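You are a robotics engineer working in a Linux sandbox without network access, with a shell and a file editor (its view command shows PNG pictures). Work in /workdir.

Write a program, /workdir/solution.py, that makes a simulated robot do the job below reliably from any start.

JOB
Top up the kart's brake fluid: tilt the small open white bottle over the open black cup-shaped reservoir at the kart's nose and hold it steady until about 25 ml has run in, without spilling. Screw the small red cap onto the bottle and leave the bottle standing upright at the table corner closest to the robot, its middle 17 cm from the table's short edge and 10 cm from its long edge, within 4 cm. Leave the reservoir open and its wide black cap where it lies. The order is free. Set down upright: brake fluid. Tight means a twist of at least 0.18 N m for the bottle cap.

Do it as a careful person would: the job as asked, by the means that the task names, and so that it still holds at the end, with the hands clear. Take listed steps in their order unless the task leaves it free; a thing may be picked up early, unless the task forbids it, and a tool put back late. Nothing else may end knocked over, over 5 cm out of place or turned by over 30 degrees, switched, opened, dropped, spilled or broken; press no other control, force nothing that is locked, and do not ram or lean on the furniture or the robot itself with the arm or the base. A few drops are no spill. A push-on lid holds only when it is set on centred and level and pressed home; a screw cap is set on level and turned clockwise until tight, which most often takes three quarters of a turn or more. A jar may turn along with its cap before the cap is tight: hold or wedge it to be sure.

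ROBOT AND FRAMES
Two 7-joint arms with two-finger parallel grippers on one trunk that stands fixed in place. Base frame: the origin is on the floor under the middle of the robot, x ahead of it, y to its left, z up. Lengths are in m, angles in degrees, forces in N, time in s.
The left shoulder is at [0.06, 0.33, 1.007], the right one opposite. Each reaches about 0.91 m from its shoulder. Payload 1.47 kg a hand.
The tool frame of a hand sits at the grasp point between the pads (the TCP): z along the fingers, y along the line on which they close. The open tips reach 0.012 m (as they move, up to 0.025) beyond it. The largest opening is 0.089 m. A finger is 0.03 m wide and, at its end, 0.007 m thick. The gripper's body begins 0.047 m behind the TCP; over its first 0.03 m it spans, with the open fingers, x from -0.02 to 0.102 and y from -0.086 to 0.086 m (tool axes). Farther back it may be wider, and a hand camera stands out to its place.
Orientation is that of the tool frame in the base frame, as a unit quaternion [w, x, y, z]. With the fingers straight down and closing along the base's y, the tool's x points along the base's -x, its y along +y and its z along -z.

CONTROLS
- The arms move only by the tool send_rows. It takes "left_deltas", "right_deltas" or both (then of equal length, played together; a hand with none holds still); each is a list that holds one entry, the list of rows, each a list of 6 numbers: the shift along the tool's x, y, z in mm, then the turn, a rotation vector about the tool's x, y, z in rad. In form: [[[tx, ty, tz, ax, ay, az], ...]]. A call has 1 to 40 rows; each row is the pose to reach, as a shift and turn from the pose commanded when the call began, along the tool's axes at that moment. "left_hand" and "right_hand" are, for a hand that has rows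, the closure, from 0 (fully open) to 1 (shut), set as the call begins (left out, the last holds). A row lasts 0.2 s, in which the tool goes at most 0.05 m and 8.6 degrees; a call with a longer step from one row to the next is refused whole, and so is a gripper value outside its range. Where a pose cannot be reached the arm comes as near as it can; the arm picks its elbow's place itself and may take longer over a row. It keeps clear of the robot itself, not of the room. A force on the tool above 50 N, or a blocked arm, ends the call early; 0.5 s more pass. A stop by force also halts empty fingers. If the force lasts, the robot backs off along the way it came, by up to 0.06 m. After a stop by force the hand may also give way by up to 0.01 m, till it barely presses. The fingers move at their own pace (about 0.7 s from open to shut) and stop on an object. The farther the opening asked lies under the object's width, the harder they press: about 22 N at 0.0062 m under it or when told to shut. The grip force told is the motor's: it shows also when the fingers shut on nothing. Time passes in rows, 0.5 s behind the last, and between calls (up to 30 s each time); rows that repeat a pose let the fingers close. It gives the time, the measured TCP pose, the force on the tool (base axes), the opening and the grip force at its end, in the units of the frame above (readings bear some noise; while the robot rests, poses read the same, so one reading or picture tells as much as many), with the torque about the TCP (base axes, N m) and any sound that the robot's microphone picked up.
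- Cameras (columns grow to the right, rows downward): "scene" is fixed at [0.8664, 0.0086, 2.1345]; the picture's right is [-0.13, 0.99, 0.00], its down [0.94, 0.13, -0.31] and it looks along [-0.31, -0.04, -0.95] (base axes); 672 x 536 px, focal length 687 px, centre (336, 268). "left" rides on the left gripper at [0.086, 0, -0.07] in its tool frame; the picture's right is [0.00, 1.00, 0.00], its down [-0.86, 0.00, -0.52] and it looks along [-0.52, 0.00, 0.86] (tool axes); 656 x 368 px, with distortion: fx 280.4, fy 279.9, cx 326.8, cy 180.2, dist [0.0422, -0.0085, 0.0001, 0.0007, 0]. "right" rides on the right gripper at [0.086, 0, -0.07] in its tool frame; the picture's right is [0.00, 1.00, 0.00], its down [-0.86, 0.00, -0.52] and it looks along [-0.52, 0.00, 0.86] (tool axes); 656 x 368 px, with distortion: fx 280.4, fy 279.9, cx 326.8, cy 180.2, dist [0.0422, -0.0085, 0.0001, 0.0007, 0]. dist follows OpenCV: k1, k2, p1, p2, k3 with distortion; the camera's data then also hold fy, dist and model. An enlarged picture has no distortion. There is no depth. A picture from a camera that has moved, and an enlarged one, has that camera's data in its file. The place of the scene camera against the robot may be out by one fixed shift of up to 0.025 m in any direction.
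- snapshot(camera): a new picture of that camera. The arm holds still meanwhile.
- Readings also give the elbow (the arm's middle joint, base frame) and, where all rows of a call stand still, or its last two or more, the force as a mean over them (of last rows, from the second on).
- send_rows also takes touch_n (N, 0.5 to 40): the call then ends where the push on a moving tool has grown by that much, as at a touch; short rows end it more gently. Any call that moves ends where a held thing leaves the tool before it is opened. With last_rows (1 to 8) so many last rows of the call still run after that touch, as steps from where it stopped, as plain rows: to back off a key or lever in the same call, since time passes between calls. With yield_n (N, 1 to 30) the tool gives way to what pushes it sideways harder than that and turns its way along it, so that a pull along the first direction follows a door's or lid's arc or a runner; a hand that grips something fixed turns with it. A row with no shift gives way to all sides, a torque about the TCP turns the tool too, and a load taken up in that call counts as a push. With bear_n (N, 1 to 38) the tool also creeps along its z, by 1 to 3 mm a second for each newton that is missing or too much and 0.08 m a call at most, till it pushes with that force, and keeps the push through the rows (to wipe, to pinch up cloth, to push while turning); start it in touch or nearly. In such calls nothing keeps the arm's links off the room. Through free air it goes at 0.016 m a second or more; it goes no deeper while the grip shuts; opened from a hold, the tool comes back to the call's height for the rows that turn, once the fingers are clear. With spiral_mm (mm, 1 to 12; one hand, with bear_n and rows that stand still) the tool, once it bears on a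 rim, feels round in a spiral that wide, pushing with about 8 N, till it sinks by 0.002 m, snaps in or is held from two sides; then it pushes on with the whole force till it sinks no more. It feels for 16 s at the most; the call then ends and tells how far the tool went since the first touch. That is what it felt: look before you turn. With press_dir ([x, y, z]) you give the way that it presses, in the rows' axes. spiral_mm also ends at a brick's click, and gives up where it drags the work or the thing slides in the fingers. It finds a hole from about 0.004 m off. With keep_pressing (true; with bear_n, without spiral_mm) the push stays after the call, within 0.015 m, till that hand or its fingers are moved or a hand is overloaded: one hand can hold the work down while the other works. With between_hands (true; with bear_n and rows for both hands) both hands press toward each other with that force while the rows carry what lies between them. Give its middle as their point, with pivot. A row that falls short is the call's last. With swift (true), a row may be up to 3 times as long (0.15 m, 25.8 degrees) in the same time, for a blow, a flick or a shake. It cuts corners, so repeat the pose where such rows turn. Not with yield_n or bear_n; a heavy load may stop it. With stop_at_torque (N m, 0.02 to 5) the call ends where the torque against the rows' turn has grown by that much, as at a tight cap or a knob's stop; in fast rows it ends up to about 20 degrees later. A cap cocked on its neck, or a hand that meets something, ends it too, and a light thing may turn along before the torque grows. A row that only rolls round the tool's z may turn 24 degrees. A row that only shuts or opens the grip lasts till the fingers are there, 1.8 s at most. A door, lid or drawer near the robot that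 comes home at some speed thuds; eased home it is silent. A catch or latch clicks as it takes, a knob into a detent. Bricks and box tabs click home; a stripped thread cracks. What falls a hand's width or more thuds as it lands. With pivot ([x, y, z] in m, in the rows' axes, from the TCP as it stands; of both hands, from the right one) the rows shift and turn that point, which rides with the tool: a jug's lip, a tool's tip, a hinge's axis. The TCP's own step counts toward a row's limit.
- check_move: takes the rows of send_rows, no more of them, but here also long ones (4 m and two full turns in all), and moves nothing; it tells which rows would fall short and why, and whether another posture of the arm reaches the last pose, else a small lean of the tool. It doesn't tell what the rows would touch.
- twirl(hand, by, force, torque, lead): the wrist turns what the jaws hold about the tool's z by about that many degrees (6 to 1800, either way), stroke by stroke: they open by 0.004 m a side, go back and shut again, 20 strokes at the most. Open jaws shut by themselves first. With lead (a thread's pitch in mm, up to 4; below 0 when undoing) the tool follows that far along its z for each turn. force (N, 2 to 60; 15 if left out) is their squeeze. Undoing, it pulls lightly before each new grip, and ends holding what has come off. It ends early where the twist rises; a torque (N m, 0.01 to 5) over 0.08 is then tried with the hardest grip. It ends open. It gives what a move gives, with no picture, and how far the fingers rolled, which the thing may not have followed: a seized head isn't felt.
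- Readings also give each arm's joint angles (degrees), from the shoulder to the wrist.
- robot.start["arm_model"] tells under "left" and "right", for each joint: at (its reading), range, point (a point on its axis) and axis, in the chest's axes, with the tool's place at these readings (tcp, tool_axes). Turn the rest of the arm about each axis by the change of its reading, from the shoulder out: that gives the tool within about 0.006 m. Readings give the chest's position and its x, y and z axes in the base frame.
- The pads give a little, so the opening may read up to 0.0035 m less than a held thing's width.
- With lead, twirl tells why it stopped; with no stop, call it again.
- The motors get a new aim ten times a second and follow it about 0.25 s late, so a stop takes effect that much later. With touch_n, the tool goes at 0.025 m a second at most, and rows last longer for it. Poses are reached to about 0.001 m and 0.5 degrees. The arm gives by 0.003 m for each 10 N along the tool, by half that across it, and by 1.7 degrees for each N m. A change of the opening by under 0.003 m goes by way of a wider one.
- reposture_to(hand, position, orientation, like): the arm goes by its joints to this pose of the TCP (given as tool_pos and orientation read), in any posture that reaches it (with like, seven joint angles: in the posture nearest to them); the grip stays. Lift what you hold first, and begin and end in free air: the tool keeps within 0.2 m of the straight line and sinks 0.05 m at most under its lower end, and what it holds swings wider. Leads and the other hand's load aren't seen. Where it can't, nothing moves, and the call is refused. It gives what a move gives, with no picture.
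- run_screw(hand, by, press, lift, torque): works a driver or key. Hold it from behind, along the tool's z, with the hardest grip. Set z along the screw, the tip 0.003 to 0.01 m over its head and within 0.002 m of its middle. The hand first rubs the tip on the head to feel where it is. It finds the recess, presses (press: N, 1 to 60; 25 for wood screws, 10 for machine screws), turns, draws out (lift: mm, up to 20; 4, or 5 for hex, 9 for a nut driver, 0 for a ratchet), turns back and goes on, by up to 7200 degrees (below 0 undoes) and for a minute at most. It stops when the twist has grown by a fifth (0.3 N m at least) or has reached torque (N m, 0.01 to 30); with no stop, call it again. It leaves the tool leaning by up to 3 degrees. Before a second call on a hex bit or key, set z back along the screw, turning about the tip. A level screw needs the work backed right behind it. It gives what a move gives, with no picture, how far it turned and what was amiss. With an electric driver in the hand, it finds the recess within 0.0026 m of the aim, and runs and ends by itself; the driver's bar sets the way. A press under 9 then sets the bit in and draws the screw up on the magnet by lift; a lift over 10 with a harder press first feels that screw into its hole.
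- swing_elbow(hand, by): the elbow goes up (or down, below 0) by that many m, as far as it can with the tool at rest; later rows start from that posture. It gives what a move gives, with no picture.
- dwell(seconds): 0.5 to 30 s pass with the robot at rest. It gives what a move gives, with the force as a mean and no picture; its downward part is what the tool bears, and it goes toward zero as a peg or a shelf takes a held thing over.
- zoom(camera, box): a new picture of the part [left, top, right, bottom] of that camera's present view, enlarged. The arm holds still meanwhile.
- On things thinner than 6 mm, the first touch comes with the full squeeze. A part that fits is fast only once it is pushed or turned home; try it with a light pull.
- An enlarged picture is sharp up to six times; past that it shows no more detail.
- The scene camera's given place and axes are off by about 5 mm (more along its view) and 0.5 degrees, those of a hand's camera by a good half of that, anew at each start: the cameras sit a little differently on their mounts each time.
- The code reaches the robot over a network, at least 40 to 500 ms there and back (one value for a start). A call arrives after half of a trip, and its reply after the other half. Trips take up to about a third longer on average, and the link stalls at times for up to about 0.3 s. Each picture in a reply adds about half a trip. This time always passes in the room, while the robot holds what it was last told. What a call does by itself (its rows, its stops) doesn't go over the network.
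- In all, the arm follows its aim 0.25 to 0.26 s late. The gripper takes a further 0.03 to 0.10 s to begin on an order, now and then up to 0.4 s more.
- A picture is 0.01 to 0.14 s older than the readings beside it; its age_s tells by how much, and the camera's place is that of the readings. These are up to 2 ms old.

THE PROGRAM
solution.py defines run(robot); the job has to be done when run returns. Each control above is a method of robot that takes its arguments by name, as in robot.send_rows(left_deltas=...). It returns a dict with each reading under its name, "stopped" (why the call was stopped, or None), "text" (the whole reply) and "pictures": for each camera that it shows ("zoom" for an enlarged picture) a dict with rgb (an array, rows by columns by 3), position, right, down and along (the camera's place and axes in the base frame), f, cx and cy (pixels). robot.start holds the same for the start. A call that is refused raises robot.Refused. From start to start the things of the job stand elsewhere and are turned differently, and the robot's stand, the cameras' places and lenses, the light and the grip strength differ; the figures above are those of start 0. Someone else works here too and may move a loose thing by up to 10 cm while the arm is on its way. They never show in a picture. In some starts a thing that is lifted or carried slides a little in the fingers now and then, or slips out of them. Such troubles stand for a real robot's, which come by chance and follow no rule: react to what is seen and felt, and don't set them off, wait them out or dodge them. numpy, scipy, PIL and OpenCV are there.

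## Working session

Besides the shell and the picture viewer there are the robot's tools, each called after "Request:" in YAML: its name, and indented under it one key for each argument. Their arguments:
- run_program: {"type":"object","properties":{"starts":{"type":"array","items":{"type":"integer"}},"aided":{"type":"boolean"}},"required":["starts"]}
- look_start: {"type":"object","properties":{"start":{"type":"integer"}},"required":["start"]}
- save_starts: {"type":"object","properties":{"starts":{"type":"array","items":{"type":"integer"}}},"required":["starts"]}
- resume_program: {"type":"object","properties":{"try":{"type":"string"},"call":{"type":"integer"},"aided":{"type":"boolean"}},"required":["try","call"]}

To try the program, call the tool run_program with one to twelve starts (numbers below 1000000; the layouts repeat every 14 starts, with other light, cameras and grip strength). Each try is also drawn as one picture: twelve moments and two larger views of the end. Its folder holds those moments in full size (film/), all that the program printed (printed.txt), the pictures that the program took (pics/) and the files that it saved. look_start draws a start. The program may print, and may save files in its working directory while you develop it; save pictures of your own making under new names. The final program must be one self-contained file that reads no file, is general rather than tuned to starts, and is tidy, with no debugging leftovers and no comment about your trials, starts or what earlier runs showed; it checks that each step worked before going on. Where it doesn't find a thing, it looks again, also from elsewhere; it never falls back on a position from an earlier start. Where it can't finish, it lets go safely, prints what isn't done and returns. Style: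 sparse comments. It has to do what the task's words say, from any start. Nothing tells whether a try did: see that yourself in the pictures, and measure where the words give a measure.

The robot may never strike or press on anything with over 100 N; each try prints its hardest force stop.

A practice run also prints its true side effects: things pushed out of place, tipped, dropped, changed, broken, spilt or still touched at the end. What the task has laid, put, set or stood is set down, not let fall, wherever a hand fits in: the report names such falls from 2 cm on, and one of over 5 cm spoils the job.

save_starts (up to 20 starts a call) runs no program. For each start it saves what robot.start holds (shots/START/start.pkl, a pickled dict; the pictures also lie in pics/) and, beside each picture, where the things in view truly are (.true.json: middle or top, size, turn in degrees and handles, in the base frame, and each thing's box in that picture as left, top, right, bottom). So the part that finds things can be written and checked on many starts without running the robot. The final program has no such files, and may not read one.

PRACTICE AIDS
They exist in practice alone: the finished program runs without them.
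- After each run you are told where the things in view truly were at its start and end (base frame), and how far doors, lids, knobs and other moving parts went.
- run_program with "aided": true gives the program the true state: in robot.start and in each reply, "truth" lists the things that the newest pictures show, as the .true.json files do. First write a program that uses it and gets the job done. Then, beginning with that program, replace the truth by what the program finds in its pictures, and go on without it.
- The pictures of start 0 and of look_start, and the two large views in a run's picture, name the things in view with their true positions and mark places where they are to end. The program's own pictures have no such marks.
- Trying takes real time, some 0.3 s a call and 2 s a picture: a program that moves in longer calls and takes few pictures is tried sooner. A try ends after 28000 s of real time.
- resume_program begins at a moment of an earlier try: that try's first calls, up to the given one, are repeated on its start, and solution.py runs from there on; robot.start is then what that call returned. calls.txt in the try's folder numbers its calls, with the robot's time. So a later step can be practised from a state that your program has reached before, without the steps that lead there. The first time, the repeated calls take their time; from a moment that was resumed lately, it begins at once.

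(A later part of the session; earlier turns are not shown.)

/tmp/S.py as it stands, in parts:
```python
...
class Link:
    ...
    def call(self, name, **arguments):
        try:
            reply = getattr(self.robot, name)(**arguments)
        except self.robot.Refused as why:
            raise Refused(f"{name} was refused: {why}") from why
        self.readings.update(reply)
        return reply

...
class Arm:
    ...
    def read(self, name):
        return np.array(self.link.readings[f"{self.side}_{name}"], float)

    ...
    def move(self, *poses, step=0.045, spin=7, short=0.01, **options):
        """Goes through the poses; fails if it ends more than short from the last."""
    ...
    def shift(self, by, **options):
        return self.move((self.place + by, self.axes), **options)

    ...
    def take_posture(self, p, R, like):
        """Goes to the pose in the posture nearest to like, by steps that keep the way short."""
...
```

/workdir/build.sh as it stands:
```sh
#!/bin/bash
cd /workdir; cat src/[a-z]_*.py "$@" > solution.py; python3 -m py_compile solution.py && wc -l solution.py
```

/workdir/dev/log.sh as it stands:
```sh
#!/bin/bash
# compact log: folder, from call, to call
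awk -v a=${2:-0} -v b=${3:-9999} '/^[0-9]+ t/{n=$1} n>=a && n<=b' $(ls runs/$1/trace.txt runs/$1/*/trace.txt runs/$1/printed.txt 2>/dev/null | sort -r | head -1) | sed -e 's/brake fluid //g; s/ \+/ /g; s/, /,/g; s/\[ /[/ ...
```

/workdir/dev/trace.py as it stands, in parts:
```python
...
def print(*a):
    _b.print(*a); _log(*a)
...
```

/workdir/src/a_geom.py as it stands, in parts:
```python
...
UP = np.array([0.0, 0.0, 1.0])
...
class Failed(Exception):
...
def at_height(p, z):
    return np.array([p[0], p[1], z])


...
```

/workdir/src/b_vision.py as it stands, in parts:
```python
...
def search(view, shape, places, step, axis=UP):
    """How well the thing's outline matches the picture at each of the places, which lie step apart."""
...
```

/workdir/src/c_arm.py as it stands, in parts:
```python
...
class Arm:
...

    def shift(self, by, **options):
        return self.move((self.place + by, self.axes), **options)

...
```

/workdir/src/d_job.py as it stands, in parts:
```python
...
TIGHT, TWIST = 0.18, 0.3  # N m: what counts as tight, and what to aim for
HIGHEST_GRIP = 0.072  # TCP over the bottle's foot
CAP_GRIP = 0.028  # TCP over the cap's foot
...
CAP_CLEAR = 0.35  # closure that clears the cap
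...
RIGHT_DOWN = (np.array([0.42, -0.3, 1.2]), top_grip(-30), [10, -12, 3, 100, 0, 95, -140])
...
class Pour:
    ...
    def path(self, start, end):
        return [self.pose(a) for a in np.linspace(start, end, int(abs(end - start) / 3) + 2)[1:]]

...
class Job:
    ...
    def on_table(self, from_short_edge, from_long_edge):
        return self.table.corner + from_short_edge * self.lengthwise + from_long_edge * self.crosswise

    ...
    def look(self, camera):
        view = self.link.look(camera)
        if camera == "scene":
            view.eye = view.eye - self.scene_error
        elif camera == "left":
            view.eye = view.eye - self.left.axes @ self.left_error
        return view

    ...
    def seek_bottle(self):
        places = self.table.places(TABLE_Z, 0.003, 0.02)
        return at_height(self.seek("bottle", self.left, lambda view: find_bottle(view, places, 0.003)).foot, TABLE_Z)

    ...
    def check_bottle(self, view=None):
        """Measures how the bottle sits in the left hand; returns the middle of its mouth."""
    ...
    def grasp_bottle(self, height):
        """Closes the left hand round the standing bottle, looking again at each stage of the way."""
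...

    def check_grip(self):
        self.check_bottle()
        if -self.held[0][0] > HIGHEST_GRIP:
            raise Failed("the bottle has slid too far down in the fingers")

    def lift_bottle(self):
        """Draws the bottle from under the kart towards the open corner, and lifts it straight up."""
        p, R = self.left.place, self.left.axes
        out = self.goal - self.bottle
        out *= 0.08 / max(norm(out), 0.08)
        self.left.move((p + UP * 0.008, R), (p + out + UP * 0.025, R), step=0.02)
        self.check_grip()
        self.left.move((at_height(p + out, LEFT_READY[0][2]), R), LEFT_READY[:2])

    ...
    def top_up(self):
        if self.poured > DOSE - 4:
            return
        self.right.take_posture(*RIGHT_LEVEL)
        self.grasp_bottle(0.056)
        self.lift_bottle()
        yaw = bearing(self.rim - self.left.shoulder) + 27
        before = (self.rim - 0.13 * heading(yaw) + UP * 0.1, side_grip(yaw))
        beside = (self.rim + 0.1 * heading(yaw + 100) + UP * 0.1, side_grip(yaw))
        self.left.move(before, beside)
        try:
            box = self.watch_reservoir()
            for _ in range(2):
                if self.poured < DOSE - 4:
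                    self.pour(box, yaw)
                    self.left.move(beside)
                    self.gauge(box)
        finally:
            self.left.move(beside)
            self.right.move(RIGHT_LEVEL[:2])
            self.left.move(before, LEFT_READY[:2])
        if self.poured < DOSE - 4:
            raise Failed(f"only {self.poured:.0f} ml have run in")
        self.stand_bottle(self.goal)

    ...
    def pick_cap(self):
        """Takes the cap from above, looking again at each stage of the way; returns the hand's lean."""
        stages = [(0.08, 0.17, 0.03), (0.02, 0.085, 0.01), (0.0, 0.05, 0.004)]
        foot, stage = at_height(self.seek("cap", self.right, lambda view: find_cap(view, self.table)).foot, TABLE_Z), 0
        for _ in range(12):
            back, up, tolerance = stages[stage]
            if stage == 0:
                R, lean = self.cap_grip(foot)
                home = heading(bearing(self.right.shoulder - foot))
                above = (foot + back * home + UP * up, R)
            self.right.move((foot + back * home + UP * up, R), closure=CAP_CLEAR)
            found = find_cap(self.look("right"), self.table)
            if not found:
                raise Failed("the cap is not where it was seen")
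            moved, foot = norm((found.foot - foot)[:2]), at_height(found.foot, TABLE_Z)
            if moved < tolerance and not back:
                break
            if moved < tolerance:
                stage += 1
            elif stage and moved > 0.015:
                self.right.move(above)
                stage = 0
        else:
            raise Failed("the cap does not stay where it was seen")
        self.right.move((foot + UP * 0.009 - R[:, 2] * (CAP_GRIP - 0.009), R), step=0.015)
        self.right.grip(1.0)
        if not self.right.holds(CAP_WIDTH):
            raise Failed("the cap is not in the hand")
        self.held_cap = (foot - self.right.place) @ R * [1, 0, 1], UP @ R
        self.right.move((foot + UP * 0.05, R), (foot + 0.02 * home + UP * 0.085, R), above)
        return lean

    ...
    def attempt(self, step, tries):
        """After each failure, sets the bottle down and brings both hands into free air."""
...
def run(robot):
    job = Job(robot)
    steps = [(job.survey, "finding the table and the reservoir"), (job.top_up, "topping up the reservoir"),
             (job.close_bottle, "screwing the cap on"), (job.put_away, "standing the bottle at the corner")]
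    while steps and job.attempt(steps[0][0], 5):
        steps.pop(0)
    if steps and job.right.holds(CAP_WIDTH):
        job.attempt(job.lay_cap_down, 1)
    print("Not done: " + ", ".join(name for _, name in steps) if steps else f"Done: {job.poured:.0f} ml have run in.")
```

```bash
cd /workdir && python3 dev/summ.py 021 | cut -c1-200; for s in 1008 1011; do grep -E 'check_bottle ->|lift_bottle' runs/021_start$s/trace.txt | head -5 | sed -e 's/q\[[^]]*\]//; s/ \+/ /g' | cut -c1-150; done; W=200 dev/log.sh 021_start1020 16 56 | grep -vE 'find_bottle|clear_right| repo '
```

```text
021_start1003 heldx -77..-53 z 3..16 pitch -9..-4 q 0.67 0.6 0.79 looks B10 K3 spiral 0 tw 0.33/0.33 F4 top_up: the bottle has slid too far down in the fingers|Done: 27 ml have run in.
021_start1008 heldx -68..-52 z 2..8 pitch -10..-5 q 0.67 0.79 0.83 looks B7 K3 spiral 0 tw 0.35/0.35 F5 Done: 25 ml have run in.
021_start1011 heldx -66..-51 z 4..12 pitch -11..-5 q 0.67 0.74 0.83 looks B7 K3 spiral 1 tw 0.53/0.53 F6 Done: 25 ml have run in.
021_start1012 heldx -58..-53 z 5..6 pitch -5..-5 q 0.69 0.74 0.84 looks B7 K3 spiral 0 tw 0.33/0.33 F7 Done: 25 ml have run in.
021_start1013 heldx -57..-53 z 5..6 pitch -5..-5 q 0.6 0.76 0.87 looks B7 K3 spiral 0 tw 0.34/0.34 F5 Done: 26 ml have run in.
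021_start1014 heldx -57..-52 z 4..6 pitch -6..-5 q 0.66 0.81 0.78 looks B7 K3 spiral 1 tw 0.31/0.31 F5 Done: 24 ml have run in.
021_start1015 heldx -70..-50 z 4..11 pitch -6..-3 q 0.64 0.65 0.81 looks B7 K3 spiral 0 tw 0.31/0.31 F4 Done: 25 ml have run in.
021_start1016 heldx -66..-52 z 6..14 pitch -14..-5 q 0.68 0.75 0.81 looks B7 K3 spiral 0 tw 0.31/0.31 F5 Done: 25 ml have run in.
021_start1017 heldx -56..-52 z 3..7 pitch -6..-4 q 0.62 0.73 0.82 looks B7 K3 spiral 0 tw 0.33/0.33 F6 Done: 25 ml have run in.
021_start1018 heldx -55..-51 z 4..6 pitch -6..-5 q 0.64 0.72 0.77 looks B7 K3 spiral 0 tw 0.31/0.31 F6 Done: 25 ml have run in.
021_start1019 heldx -56..-52 z 5..6 pitch -5..-5 q 0.62 0.75 0.86 looks B7 K3 spiral 1 tw 0.45/0.45 F7 Done: 24 ml have run in.
021_start1020 heldx -77..-52 z 4..9 pitch -12..-5 q 0.69 0.78 0.77 looks B13 K3 spiral 1 tw 0.32/0.32 F4 top_up: the bottle has slid too far down in the fingers|top_up: the left arm was stopped: stopp
 check_bottle -> [ 0.558 -0.092 1.0401] held [-0.0571 -0.0006 0.0062] [ 0.9952 0.0021 -0.0974] q0.91 (0.1s)
19 t33.1 lift_bottle send L [0.4833, -0.1047, 1.0024] F[-0.3, -0.1, -1.7] T[-0.02, 0.04, 0.02] op0.058/25.8
 check_bottle -> [ 0.4809 -0.1045 1.0656] held [-0.0565 0.0008 0.0057] [ 0.9933 -0.0012 -0.1157] q0.87 (0.1s)
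21 t36.1 lift_bottle send L [0.4397, 0.0389, 1.1978] F[0.0, 0.0, -1.6] T[-0.01, -0.04, 0.04] op0.058/25.8
 check_bottle -> [0.5907 0.3313 1.3439] held [-0.0601 0.0007 0.0068] [ 0.9904 -0.0008 -0.1381] q0.83 (0.1s)
 check_bottle -> [ 0.5609 -0.1179 1.0401] held [-0.0558 -0.0009 0.0068] [ 0.9955 0.0011 -0.0953] q0.91 (0.1s)
19 t32.6 lift_bottle send L [0.5015, -0.1731, 1.0007] F[-0.7, -0.5, -0.8] T[-0.02, -0.01, 0.04] op0.0593/20.0
 check_bottle -> [ 0.5029 -0.1733 1.0643] held [-0.0559 -0.0005 0.0071] [ 0.9954 0.0039 -0.096 ] q0.86 (0.1s)
21 t36.2 lift_bottle send L [0.4388, 0.0395, 1.1999] F[0.0, 0.1, -1.6] T[-0.01, 0.01, -0.01] op0.0586/18.5
 check_bottle -> [0.5666 0.2166 1.3398] held [-0.0612 -0.0001 0.0102] [ 0.9868 0.0017 -0.1621] q0.81 (0.3s)
16 t27.0 grasp_bottle send L [0.4793,-0.0379,0.9758] q[14,4,40,141,-136,58,154] F[-0.6,1.0,-0.3] T[0.03,0.01,-0.01] op0.0593/27.5
17 t27.0 check_bottle snap left TRUE bottle [0.479,-0.038,0.98] y-25.0 t0; le cap [0.53,0.021,0.929] y-45.0 t0
 check_bottle -> [0.4783 -0.0409 1.04] held [-0.0555 0.0033 0.0056] [0.9956 -0. -0.0933] q0.91
18 t29.8 lift_bottle send L [0.4743,-0.1182,0.9996] q[19,13,42,129,-129,62,143] F[0.0,-0.1,-2.6] T[0.02,-0.03,0.02] op0.0588/27.2
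19 t29.8 check_bottle snap left TRUE bottle [0.473,-0.118,0.982] y-22.0 t0; le cap [0.53,0.021,0.929] y-45.0 t0
 check_bottle -> [0.473 -0.1177 1.0421] held [-0.0773 -0.0002 0.0063] [0.9954 0.002 -0.0962] q0.84
top_up: the bottle has slid too far down in the fingers
22 t33.7 set_down send L [0.4748,-0.1183,0.9981] q[19,13,42,129,-129,62,143] F[0.2,0.3,-0.3] T[0.0,-0.06,-0.02] op0.0588/27.7 STOP[r4 the force on the tool changed by as much as was asked; the command
23 t34.9 release_bottle send L [0.4741,-0.1172,0.9982] q[19,13,42,129,-129,62,143] F[0.2,0.2,0.4] T[0.0,-0.02,0.0] op0.0885/0.0
24 t37.1 back_off send L [0.3593,-0.0823,1.1003] q[26,-22,41,140,-102,45,132] F[-0.1,0.2,-0.3] T[0.02,0.0,0.03] op0.0885/0.0
25 t40.1 clear_left send L [0.4395,0.3007,1.2613] q[16,-56,3,148,-83,40,87] F[0.7,0.3,-0.9] T[0.0,-0.01,0.01] op0.0885/0.1
27 t41.0 seek snap scene TRUE bottle [0.473,-0.117,0.98] y-22.0 t0; le cap [0.53,0.021,0.929] y-45.0 t0
29 t47.5 grasp_bottle send L [0.3486,-0.0655,1.0894] q[24,-29,39,146,-112,35,141] F[-0.1,0.3,-0.8] T[0.03,0.01,0.0] op0.0885/0.1
30 t47.5 see_bottle snap left TRUE bottle [0.473,-0.117,0.98] y-22.0 t0; le cap [0.53,0.021,0.929] y-45.0 t0
31 t49.7 grasp_bottle send L [0.3904,-0.0818,0.9766] q[20,-1,46,145,-128,60,153] F[-0.7,-0.7,0.3] T[0.01,0.01,0.02] op0.0885/0.1
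32 t49.7 see_bottle snap left TRUE bottle [0.473,-0.117,0.98] y-22.0 t0; le cap [0.53,0.021,0.929] y-45.0 t0
33 t53.5 grasp_bottle send L [0.4714,-0.1172,0.9761] q[18,14,41,132,-138,60,148] F[0.5,-0.3,0.0] T[0.0,0.02,0.03] op0.0885/0.1
34 t53.5 see_bottle snap left TRUE bottle [0.473,-0.117,0.98] y-22.0 t0; le cap [0.53,0.021,0.929] y-45.0 t0
35 t55.9 grasp_bottle send L [0.4717,-0.117,0.9761] q[18,14,41,131,-138,60,148] F[0.3,0.2,0.3] T[0.0,0.0,-0.03] op0.0581/28.0
36 t55.9 check_bottle snap left TRUE bottle [0.473,-0.118,0.98] y-23.0 t0; le cap [0.53,0.021,0.929] y-45.0 t0
 check_bottle -> [0.473 -0.1178 1.0401] held [-0.0556 0.0001 0.0072] [0.9953 0.0029 -0.0964] q0.90
37 t58.3 lift_bottle send L [0.4672,-0.1921,1.0005] q[24,23,43,118,-133,62,138] F[-0.8,0.1,-1.7] T[-0.01,-0.02,0.01] op0.0586/28.1
38 t58.3 check_bottle snap left TRUE bottle [0.468,-0.192,0.991] y-25.0 t0; le cap [0.53,0.021,0.929] y-45.0 t0
 check_bottle -> [0.468 -0.1919 1.0517] held [-0.0684 -0.001 0.0077] [0.9953 0.0058 -0.0971] q0.86
39 t61.1 lift_bottle send L [0.4582,-0.1397,1.2033] q[15,-6,42,114,-104,40,116] F[-0.3,-0.6,0.1] T[-0.01,0.03,0.01] op0.0/21.7 STOP[r9 the held thing left the tool; the commanded pose is now the measu
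top_up: the left arm was stopped: r9 the held thing left the tool; the commanded pose is now the measured one
42 t66.6 clear_left send L [0.4417,0.2988,1.2593] q[12,-56,5,148,-82,36,88] F[0.5,-0.1,-0.1] T[0.02,-0.02,0.0] op0.0/21.3
44 t67.5 seek snap scene TRUE bottle [0.487,-0.177,0.98] y-28.0 t0; le cap [0.53,0.021,0.929] y-45.0 t0
46 t73.3 grasp_bottle send L [0.3645,-0.12,1.0901] q[21,-16,44,136,-116,40,140] F[-0.2,0.1,-0.1] T[-0.02,0.07,0.05] op0.0891/0.0
47 t73.3 see_bottle snap left TRUE bottle [0.487,-0.177,0.98] y-28.0 t0; le cap [0.53,0.021,0.929] y-45.0 t0
48 t75.7 grasp_bottle send L [0.4058,-0.1357,0.9768] q[21,10,46,136,-132,63,148] F[0.9,-0.1,-0.6] T[0.0,0.02,0.03] op0.0891/0.1
49 t75.7 see_bottle snap left TRUE bottle [0.487,-0.177,0.98] y-28.0 t0; le cap [0.53,0.021,0.929] y-45.0 t0
50 t79.3 grasp_bottle send L [0.4867,-0.1777,0.9744] q[21,25,41,120,-140,60,142] F[-0.4,0.4,0.2] T[0.02,0.0,0.03] op0.0891/0.1
51 t79.3 see_bottle snap left TRUE bottle [0.487,-0.177,0.98] y-28.0 t0; le cap [0.53,0.021,0.929] y-45.0 t0
52 t81.6 grasp_bottle send L [0.4874,-0.1781,0.9744] q[21,25,41,120,-140,60,142] F[0.4,0.2,0.0] T[-0.03,-0.03,-0.02] op0.058/27.8
53 t81.6 check_bottle snap left TRUE bottle [0.488,-0.178,0.98] y-28.0 t0; le cap [0.53,0.021,0.929] y-45.0 t0
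 check_bottle -> [0.488 -0.1783 1.0401] held [-0.0539 -0. 0.0061] [0.9953 0.0001 -0.0969] q0.91
54 t83.4 lift_bottle send L [0.4679,-0.1936,0.9993] q[22,23,43,119,-136,60,139] F[0.2,-0.3,-1.7] T[-0.01,0.04,0.0] op0.058/27.5
55 t83.4 check_bottle snap left TRUE bottle [0.468,-0.194,1.005] y-28.0 t0; le cap [0.53,0.021,0.929] y-45.0 t0
 check_bottle -> [0.4684 -0.1934 1.0648] held [-0.0542 -0.0004 0.0059] [0.9953 0.0003 -0.0967] q0.87
56 t86.9 lift_bottle send L [0.4418,0.0399,1.1974] q[14,-34,32,138,-86,36,112] F[1.0,0.8,-0.1] T[-0.03,-0.04,0.01] op0.058/27.1
```

```bash
cd /workdir && python3 - <<'E'
import re,glob,numpy as np,os,json
for d in sorted(glob.glob('runs/01[89]*')+glob.glob('runs/021*')):
    f=(glob.glob(d+'/trace.txt') or [d+'/printed.txt'])[0]; L=open(f).read().split('\n')
    out=[]
    for a,b in zip(L,L[1:]):
        if 'seat_cap send' in a and 'seat_cap snap' in b and 'le cap' in b:
            p=np.array(json.loads(re.search(r' R (\[.*?\])',a)[1])); m=re.search(r'le cap (\[.*?\]) y\S+ t(\d+)',b)
            out.append(f"{np.round((np.array(json.loads(m[1]))-p)*1e3).astype(int)} t{m[2]}")
    hx=[int(1e3*float(m)) for m in re.findall(r'held \[\s*(\S+)',open(f).read())]
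    ch=[hx[0]]+[b for a,b in zip(hx,hx[1:]) if abs(a-b)>2]
    print(os.path.basename(d),out[:2],len(out),'| bottle',ch)
E
```

```text
018_start11 ['[  0  -1 -20] t0', '[ -1   0 -20] t0'] 4 | bottle [-56, -50]
018_start3 ['[ -6   3 -20] t0', '[  6  -4 -20] t0'] 4 | bottle [-56, -52]
018_start4 ['[ -1   0 -16] t0', '[  1  -1 -16] t0'] 3 | bottle [-55, -58, -52]
018_start5 ['[ -4   1 -19] t0', '[  3  -1 -18] t0'] 5 | bottle [-55, -52]
018_start6 ['[ -1   1 -18] t0', '[  1  -1 -18] t0'] 4 | bottle [-56, -49]
018_start7 ['[  0   0 -11] t0', '[  1   0 -12] t0'] 5 | bottle [-56, -52]
019_start10 ['[  0   0 -12] t0', '[  0   0 -11] t0'] 3 | bottle [-55, -51]
019_start12 ['[  0   0 -20] t0', '[ -1   0 -19] t0'] 3 | bottle [-56, -50]
019_start13 ['[ -1   0 -19] t0', '[  0   0 -19] t0'] 3 | bottle [-55, -50]
019_start14 ['[  1  -1 -20] t0', '[  0   0 -20] t0'] 4 | bottle [-54]
019_start15 ['[  0   0 -19] t1', '[  0   0 -18] t0'] 4 | bottle [-54, -52]
019_start16 ['[  0   0 -15] t0', '[  0   1 -15] t0'] 4 | bottle [-55, -50]
019_start17 ['[ -3   2 -17] t0', '[  4  -2 -17] t0'] 4 | bottle [-56, -50]
019_start18 ['[  2  -1 -19] t1', '[ -2   1 -18] t1'] 4 | bottle [-54]
019_start19 ['[ -3   0 -17] t0', '[  2  -1 -16] t0'] 4 | bottle [-55]
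019_start20 ['[  1   0 -20] t0', '[ -1   0 -20] t1'] 3 | bottle [-57, -62, -51]
019_start21 ['[ -2   0 -19] t0', '[  2  -1 -19] t0'] 4 | bottle [-55, -60, -65, -53]
019_start8 ['[ -2   0 -20] t0', '[  1   0 -20] t0'] 3 | bottle [-55, -51]
021_start1003 ['[  3  -1 -17] t1', '[ -3   1 -17] t1'] 3 | bottle [-56, -76, -57, -61, -52]
021_start1008 ['[  2  -1 -19] t0', '[ -2   0 -19] t0'] 4 | bottle [-57, -60, -65, -68, -52]
021_start1011 ['[  0   1 -19] t0', '[  1  -1 -19] t0'] 4 | bottle [-55, -61, -65, -51]
021_start1012 ['[ -1   1 -20] t0', '[  1  -1 -19] t0'] 4 | bottle [-57, -52]
021_start1013 ['[  1   0 -19] t1', '[ -1   0 -18] t1'] 4 | bottle [-55, -53]
021_start1014 ['[ -4   2 -19] t0', '[  4  -2 -19] t0'] 4 | bottle [-57, -52]
021_start1015 ['[  0   0 -18] t0', '[  0   0 -18] t1'] 4 | bottle [-53, -70, -50]
021_start1016 ['[ -2   2 -19] t0', '[  3  -1 -19] t0'] 4 | bottle [-55, -59, -66, -52]
021_start1017 ['[ -1   1 -19] t0', '[  2  -1 -19] t0'] 3 | bottle [-55, -52]
021_start1018 ['[ -4   3 -19] t0', '[  4  -3 -19] t0'] 4 | bottle [-55, -51]
021_start1019 ['[  4  -2 -19] t0', '[ -4   2 -18] t0'] 3 | bottle [-55, -52]
021_start1020 ['[  0   0 -15] t0', '[  1  -1 -10] t0'] 3 | bottle [-55, -77, -55, -68, -53, -59, -68, -51]
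```

```bash
cd /workdir && python3 - <<'E'
s=open('src/d_job.py').read()
s=s.replace('''    def check_grip(self):
        self.check_bottle()
        if -self.held[0][0] > HIGHEST_GRIP:
''','''    def check_grip(self, slide):
        self.check_bottle()
        if -self.held[0][0] > BOTTLE_GRIP + slide:
''')
s=s.replace("        self.check_grip()\n        self.left.move((at_height","        self.check_grip(0.01)\n        self.left.move((at_height")
s=s.replace("        self.check_grip()\n        pour","        self.check_grip(0.018)\n        pour")
s=s.replace("HIGHEST_GRIP = 0.072","BOTTLE_GRIP = 0.056").replace("grasp_bottle(0.056)","grasp_bottle(BOTTLE_GRIP)").replace("steps[0][0], 5)","steps[0][0], 8)")
open('src/d_job.py','w').write(s)
E
cat > dev/drop.py <<'E'

def run(robot):
    job = Job(robot)
    job.attempt(job.survey, 3)
    job.bottle = job.seek_bottle()
    job.right.take_posture(*RIGHT_DOWN)
    for h, side in ((0.08, 0.0), (0.14, 0.03), (0.2, 0.03), (0.2, 0.06)):
        try:
            job.pick_cap()
        except Failed as why:
            print("pick", why); break
        R = job.right.axes
        p = job.on_table(0.1, 0.26) + UP * h
        job.right.move((at_height(p, 1.12), R), (p, R))
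        try:
            job.right.shift(side * job.lengthwise + UP * 0.03, closure=0.5, step=0.03)
        except Failed as why:
            print(why)
        job.right.move(RIGHT_DOWN[:2])
        r = job.link.call("snapshot", camera="scene")
        job.look("right")
        print(h, side, [(t["centre"], t["tilt"]) for k in ("truth",) for t in job.link.readings[k] if t["name"] == "bottle cap"], p)
E
./build.sh dev/trace.py dev/drop.py
```

```text
1129 solution.py
```

Request:
run_program:
  starts: [10,3,7]
  aided: true

```text
start 10: the program ran to its end; ended at 101 s after 71 calls; force stops 0; side effects: fluid bottle/cap was dropped, not set down; picture: runs/022_start10/film.png
truly, at the start (base frame, m): brake fluid bottle middle [0.45, -0.154, 0.98], turned 29.0 degrees; brake fluid reservoir middle [0.63, 0.084, 1.152], turned -45.0 degrees; build table front strip top [0.651, -0.438, 0.92], turned -45.0 degrees; near front hub middle [0.708, -0.293, 1.09], turned to -0.0 degrees (shut 0.0, open 360.0); near front spindle middle [0.726, -0.228, 1.076], turned to -0.0 degrees (shut -27.0, open 27.0)
truly, at the end (base frame, m): brake fluid bottle middle [0.444, -0.161, 0.98], turned 6.0 degrees; brake fluid reservoir middle [0.63, 0.084, 1.152], turned -45.0 degrees; build table front strip top [0.651, -0.438, 0.92], turned -45.0 degrees; near front hub middle [0.708, -0.293, 1.09], turned to -0.0 degrees (shut 0.0, open 360.0); near front spindle middle [0.726, -0.228, 1.076], turned to -0.0 degrees (shut -27.0, open 27.0); bottle cap middle [0.531, -0.102, 0.929], turned -58.0 degrees; near tie rod middle [0.701, -0.121, 1.074], turned to -0.0 degrees (shut -20.0, open 20.0); brake pedal middle [0.787, -0.072, 1.12], turned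 to -0.0 degrees (shut 0.0, open 14.0)
truly, parts that move: near front hub turns from 0 (shut) to 360 (open) degrees: -0 at the start, -0 to -0 on the way, -0 at the end; near front spindle turns from -27 (shut) to 27 (open) degrees: -0 at the start, -0 to -0 on the way, -0 at the end; near tie rod turns from -20 (shut) to 20 (open) degrees: -0 at the start, -0 to -0 on the way, -0 at the end; brake pedal turns from 0 (shut) to 14 (open) degrees: -0 at the start, -0 to -0 on the way, -0 at the end; throttle pedal turns from 0 (shut) to 14 (open) degrees: -0 at the start, -0 to -0 on the way, -0 at the end
0.08 0.0 [([0.528, -0.102, 0.929], 0)] [ 0.5286 -0.1049  1.    ]
0.14 0.03 [([0.614, -0.127, 0.929], 0)] [ 0.5286 -0.1049  1.06  ]
0.2 0.03 [([0.529, -0.105, 0.929], 0)] [ 0.5286 -0.1049  1.12  ]
0.2 0.06 [([0.531, -0.102, 0.929], 0)] [ 0.5286 -0.1049  1.12  ]

start 3: the program ran to its end; ended at 102 s after 70 calls; force stops 0; side effects: fluid bottle/cap tipped; fluid bottle/cap was dropped, not set down; picture: runs/022_start3/film.png
truly, at the start (base frame, m): brake fluid bottle middle [0.56, -0.12, 0.98], turned -113.0 degrees; brake fluid reservoir middle [0.595, 0.12, 1.152], turned -45.0 degrees; build table front strip top [0.615, -0.403, 0.92], turned -45.0 degrees; near front hub middle [0.673, -0.258, 1.09], turned to -0.0 degrees (shut 0.0, open 360.0); near front spindle middle [0.691, -0.192, 1.076], turned to -0.0 degrees (shut -27.0, open 27.0); near tie rod middle [0.665, -0.086, 1.074], turned to -0.0 degrees (shut -20.0, open 20.0)
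truly, at the end (base frame, m): brake fluid bottle middle [0.562, -0.13, 0.98], turned -115.0 degrees; brake fluid reservoir middle [0.595, 0.12, 1.152], turned -45.0 degrees; build table front strip top [0.615, -0.403, 0.92], turned -45.0 degrees; near front hub middle [0.673, -0.258, 1.09], turned to -0.0 degrees (shut 0.0, open 360.0); near front spindle middle [0.691, -0.192, 1.076], turned to -0.0 degrees (shut -27.0, open 27.0); bottle cap middle [0.5, -0.109, 0.929], turned -171.0 degrees; near tie rod middle [0.665, -0.086, 1.074], turned to -0.0 degrees (shut -20.0, open 20.0); brake pedal middle [0.751, -0.037, 1.12], turned to -0.0 degrees (shut 0.0, open 14.0)
truly, parts that move: near front hub turns from 0 (shut) to 360 (open) degrees: -0 at the start, -0 to -0 on the way, -0 at the end; near front spindle turns from -27 (shut) to 27 (open) degrees: -0 at the start, -0 to -0 on the way, -0 at the end; near tie rod turns from -20 (shut) to 20 (open) degrees: -0 at the start, -0 to -0 on the way, -0 at the end; brake pedal turns from 0 (shut) to 14 (open) degrees: -0 at the start, -0 to -0 on the way, -0 at the end
0.08 0.0 [([0.48, 0.027, 0.929], 180)] [ 0.5004 -0.0543  1.    ]
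0.14 0.03 [([0.495, -0.057, 0.929], 180)] [ 0.5004 -0.0543  1.06  ]
0.2 0.03 [([0.536, -0.022, 0.929], 0)] [ 0.5004 -0.0543  1.12  ]
0.2 0.06 [([0.5, -0.109, 0.929], 180)] [ 0.5004 -0.0543  1.12  ]

start 7: the program ran to its end; ended at 66 s after 44 calls; force stops 1, the hardest at 56 N; side effects: fluid bottle/cap tipped; picture: runs/022_start7/film.png
truly, at the start (base frame, m): brake fluid bottle middle [0.614, -0.112, 0.98], turned 114.0 degrees; brake fluid reservoir middle [0.665, 0.12, 1.152], turned -45.0 degrees; build table front strip top [0.686, -0.403, 0.92], turned -45.0 degrees; near front hub middle [0.744, -0.258, 1.09], turned to -0.0 degrees (shut 0.0, open 360.0)
truly, at the end (base frame, m): brake fluid bottle middle [0.615, -0.112, 0.98], turned 115.0 degrees; brake fluid reservoir middle [0.665, 0.12, 1.152], turned -45.0 degrees; build table front strip top [0.686, -0.403, 0.92], turned -45.0 degrees; bottle cap middle [0.653, 0.053, 0.929], turned -34.0 degrees; near tie rod middle [0.736, -0.086, 1.074], turned to -0.0 degrees (shut -20.0, open 20.0); brake pedal middle [0.822, -0.037, 1.12], turned to -0.0 degrees (shut 0.0, open 14.0); near front spindle middle [0.761, -0.192, 1.076], turned to -0.0 degrees (shut -27.0, open 27.0); reservoir cap middle [0.803, 0.209, 0.928], turned -45.0 degrees; near front hub middle [0.744, -0.258, 1.09], turned to -0.0 degrees (shut 0.0, open 360.0); throttle pedal middle [0.975, 0.121, 1.129], turned to -0.0 degrees (shut 0.0, open 14.0); far tie rod middle [1.019, 0.197, 1.074], turned to -0.0 degrees (shut -20.0, open 20.0)
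truly, parts that move: near front hub turns from 0 (shut) to 360 (open) degrees: -0 at the start, -0 to -0 on the way, -0 at the end; near front spindle turns from -27 (shut) to 27 (open) degrees: -0 at the start, -0 to -0 on the way, -0 at the end; near tie rod turns from -20 (shut) to 20 (open) degrees: -0 at the start, -0 to -0 on the way, -0 at the end; brake pedal turns from 0 (shut) to 14 (open) degrees: -0 at the start, -0 to -0 on the way, -0 at the end; throttle pedal turns from 0 (shut) to 14 (open) degrees: -0 at the start, -0 to -0 on the way, -0 at the end; far tie rod turns from -20 (shut) to 20 (open) degrees: -0 at the start, -0 to -0 on the way, -0 at the end
0.08 0.0 [([0.567, -0.062, 0.929], 0)] [ 0.5666 -0.0629  1.    ]
0.14 0.03 [] [ 0.5666 -0.0629  1.06  ]
pick the right arm was stopped: stopped in row 5 (right hand): the force on the tool passed its limit at 56 N (the readings are from after the stop); the commanded pose is now the measured one
```

```bash
cd /workdir && python3 - <<'E'
s=open('src/c_arm.py').read()
s=s.replace('''    def shift(self, by, **options):''','''    def creep(self, *poses, **options):
        """Goes through the poses slowly, and fails at the first touch."""
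        if self.move(*poses, touch_n=8.0, **options):
            raise Failed(f"something is in the way of the {self.side} hand")

    def shift(self, by, **options):''')
open('src/c_arm.py','w').write(s)
s=open('src/d_job.py').read()
s=s.replace('''            self.right.move((foot + back * home + UP * up, R), closure=CAP_CLEAR)
''','''            go = self.right.creep if stage else self.right.move
            go((foot + back * home + UP * up, R), closure=CAP_CLEAR)
''')
s=s.replace("self.right.move((foot + UP * 0.009 - R[:, 2] * (CAP_GRIP - 0.009), R), step=0.015)","self.right.creep((foot + UP * 0.009 - R[:, 2] * (CAP_GRIP - 0.009), R))")
open('src/d_job.py','w').write(s)
E
./build.sh dev/trace.py
```

```text
1113 solution.py
```

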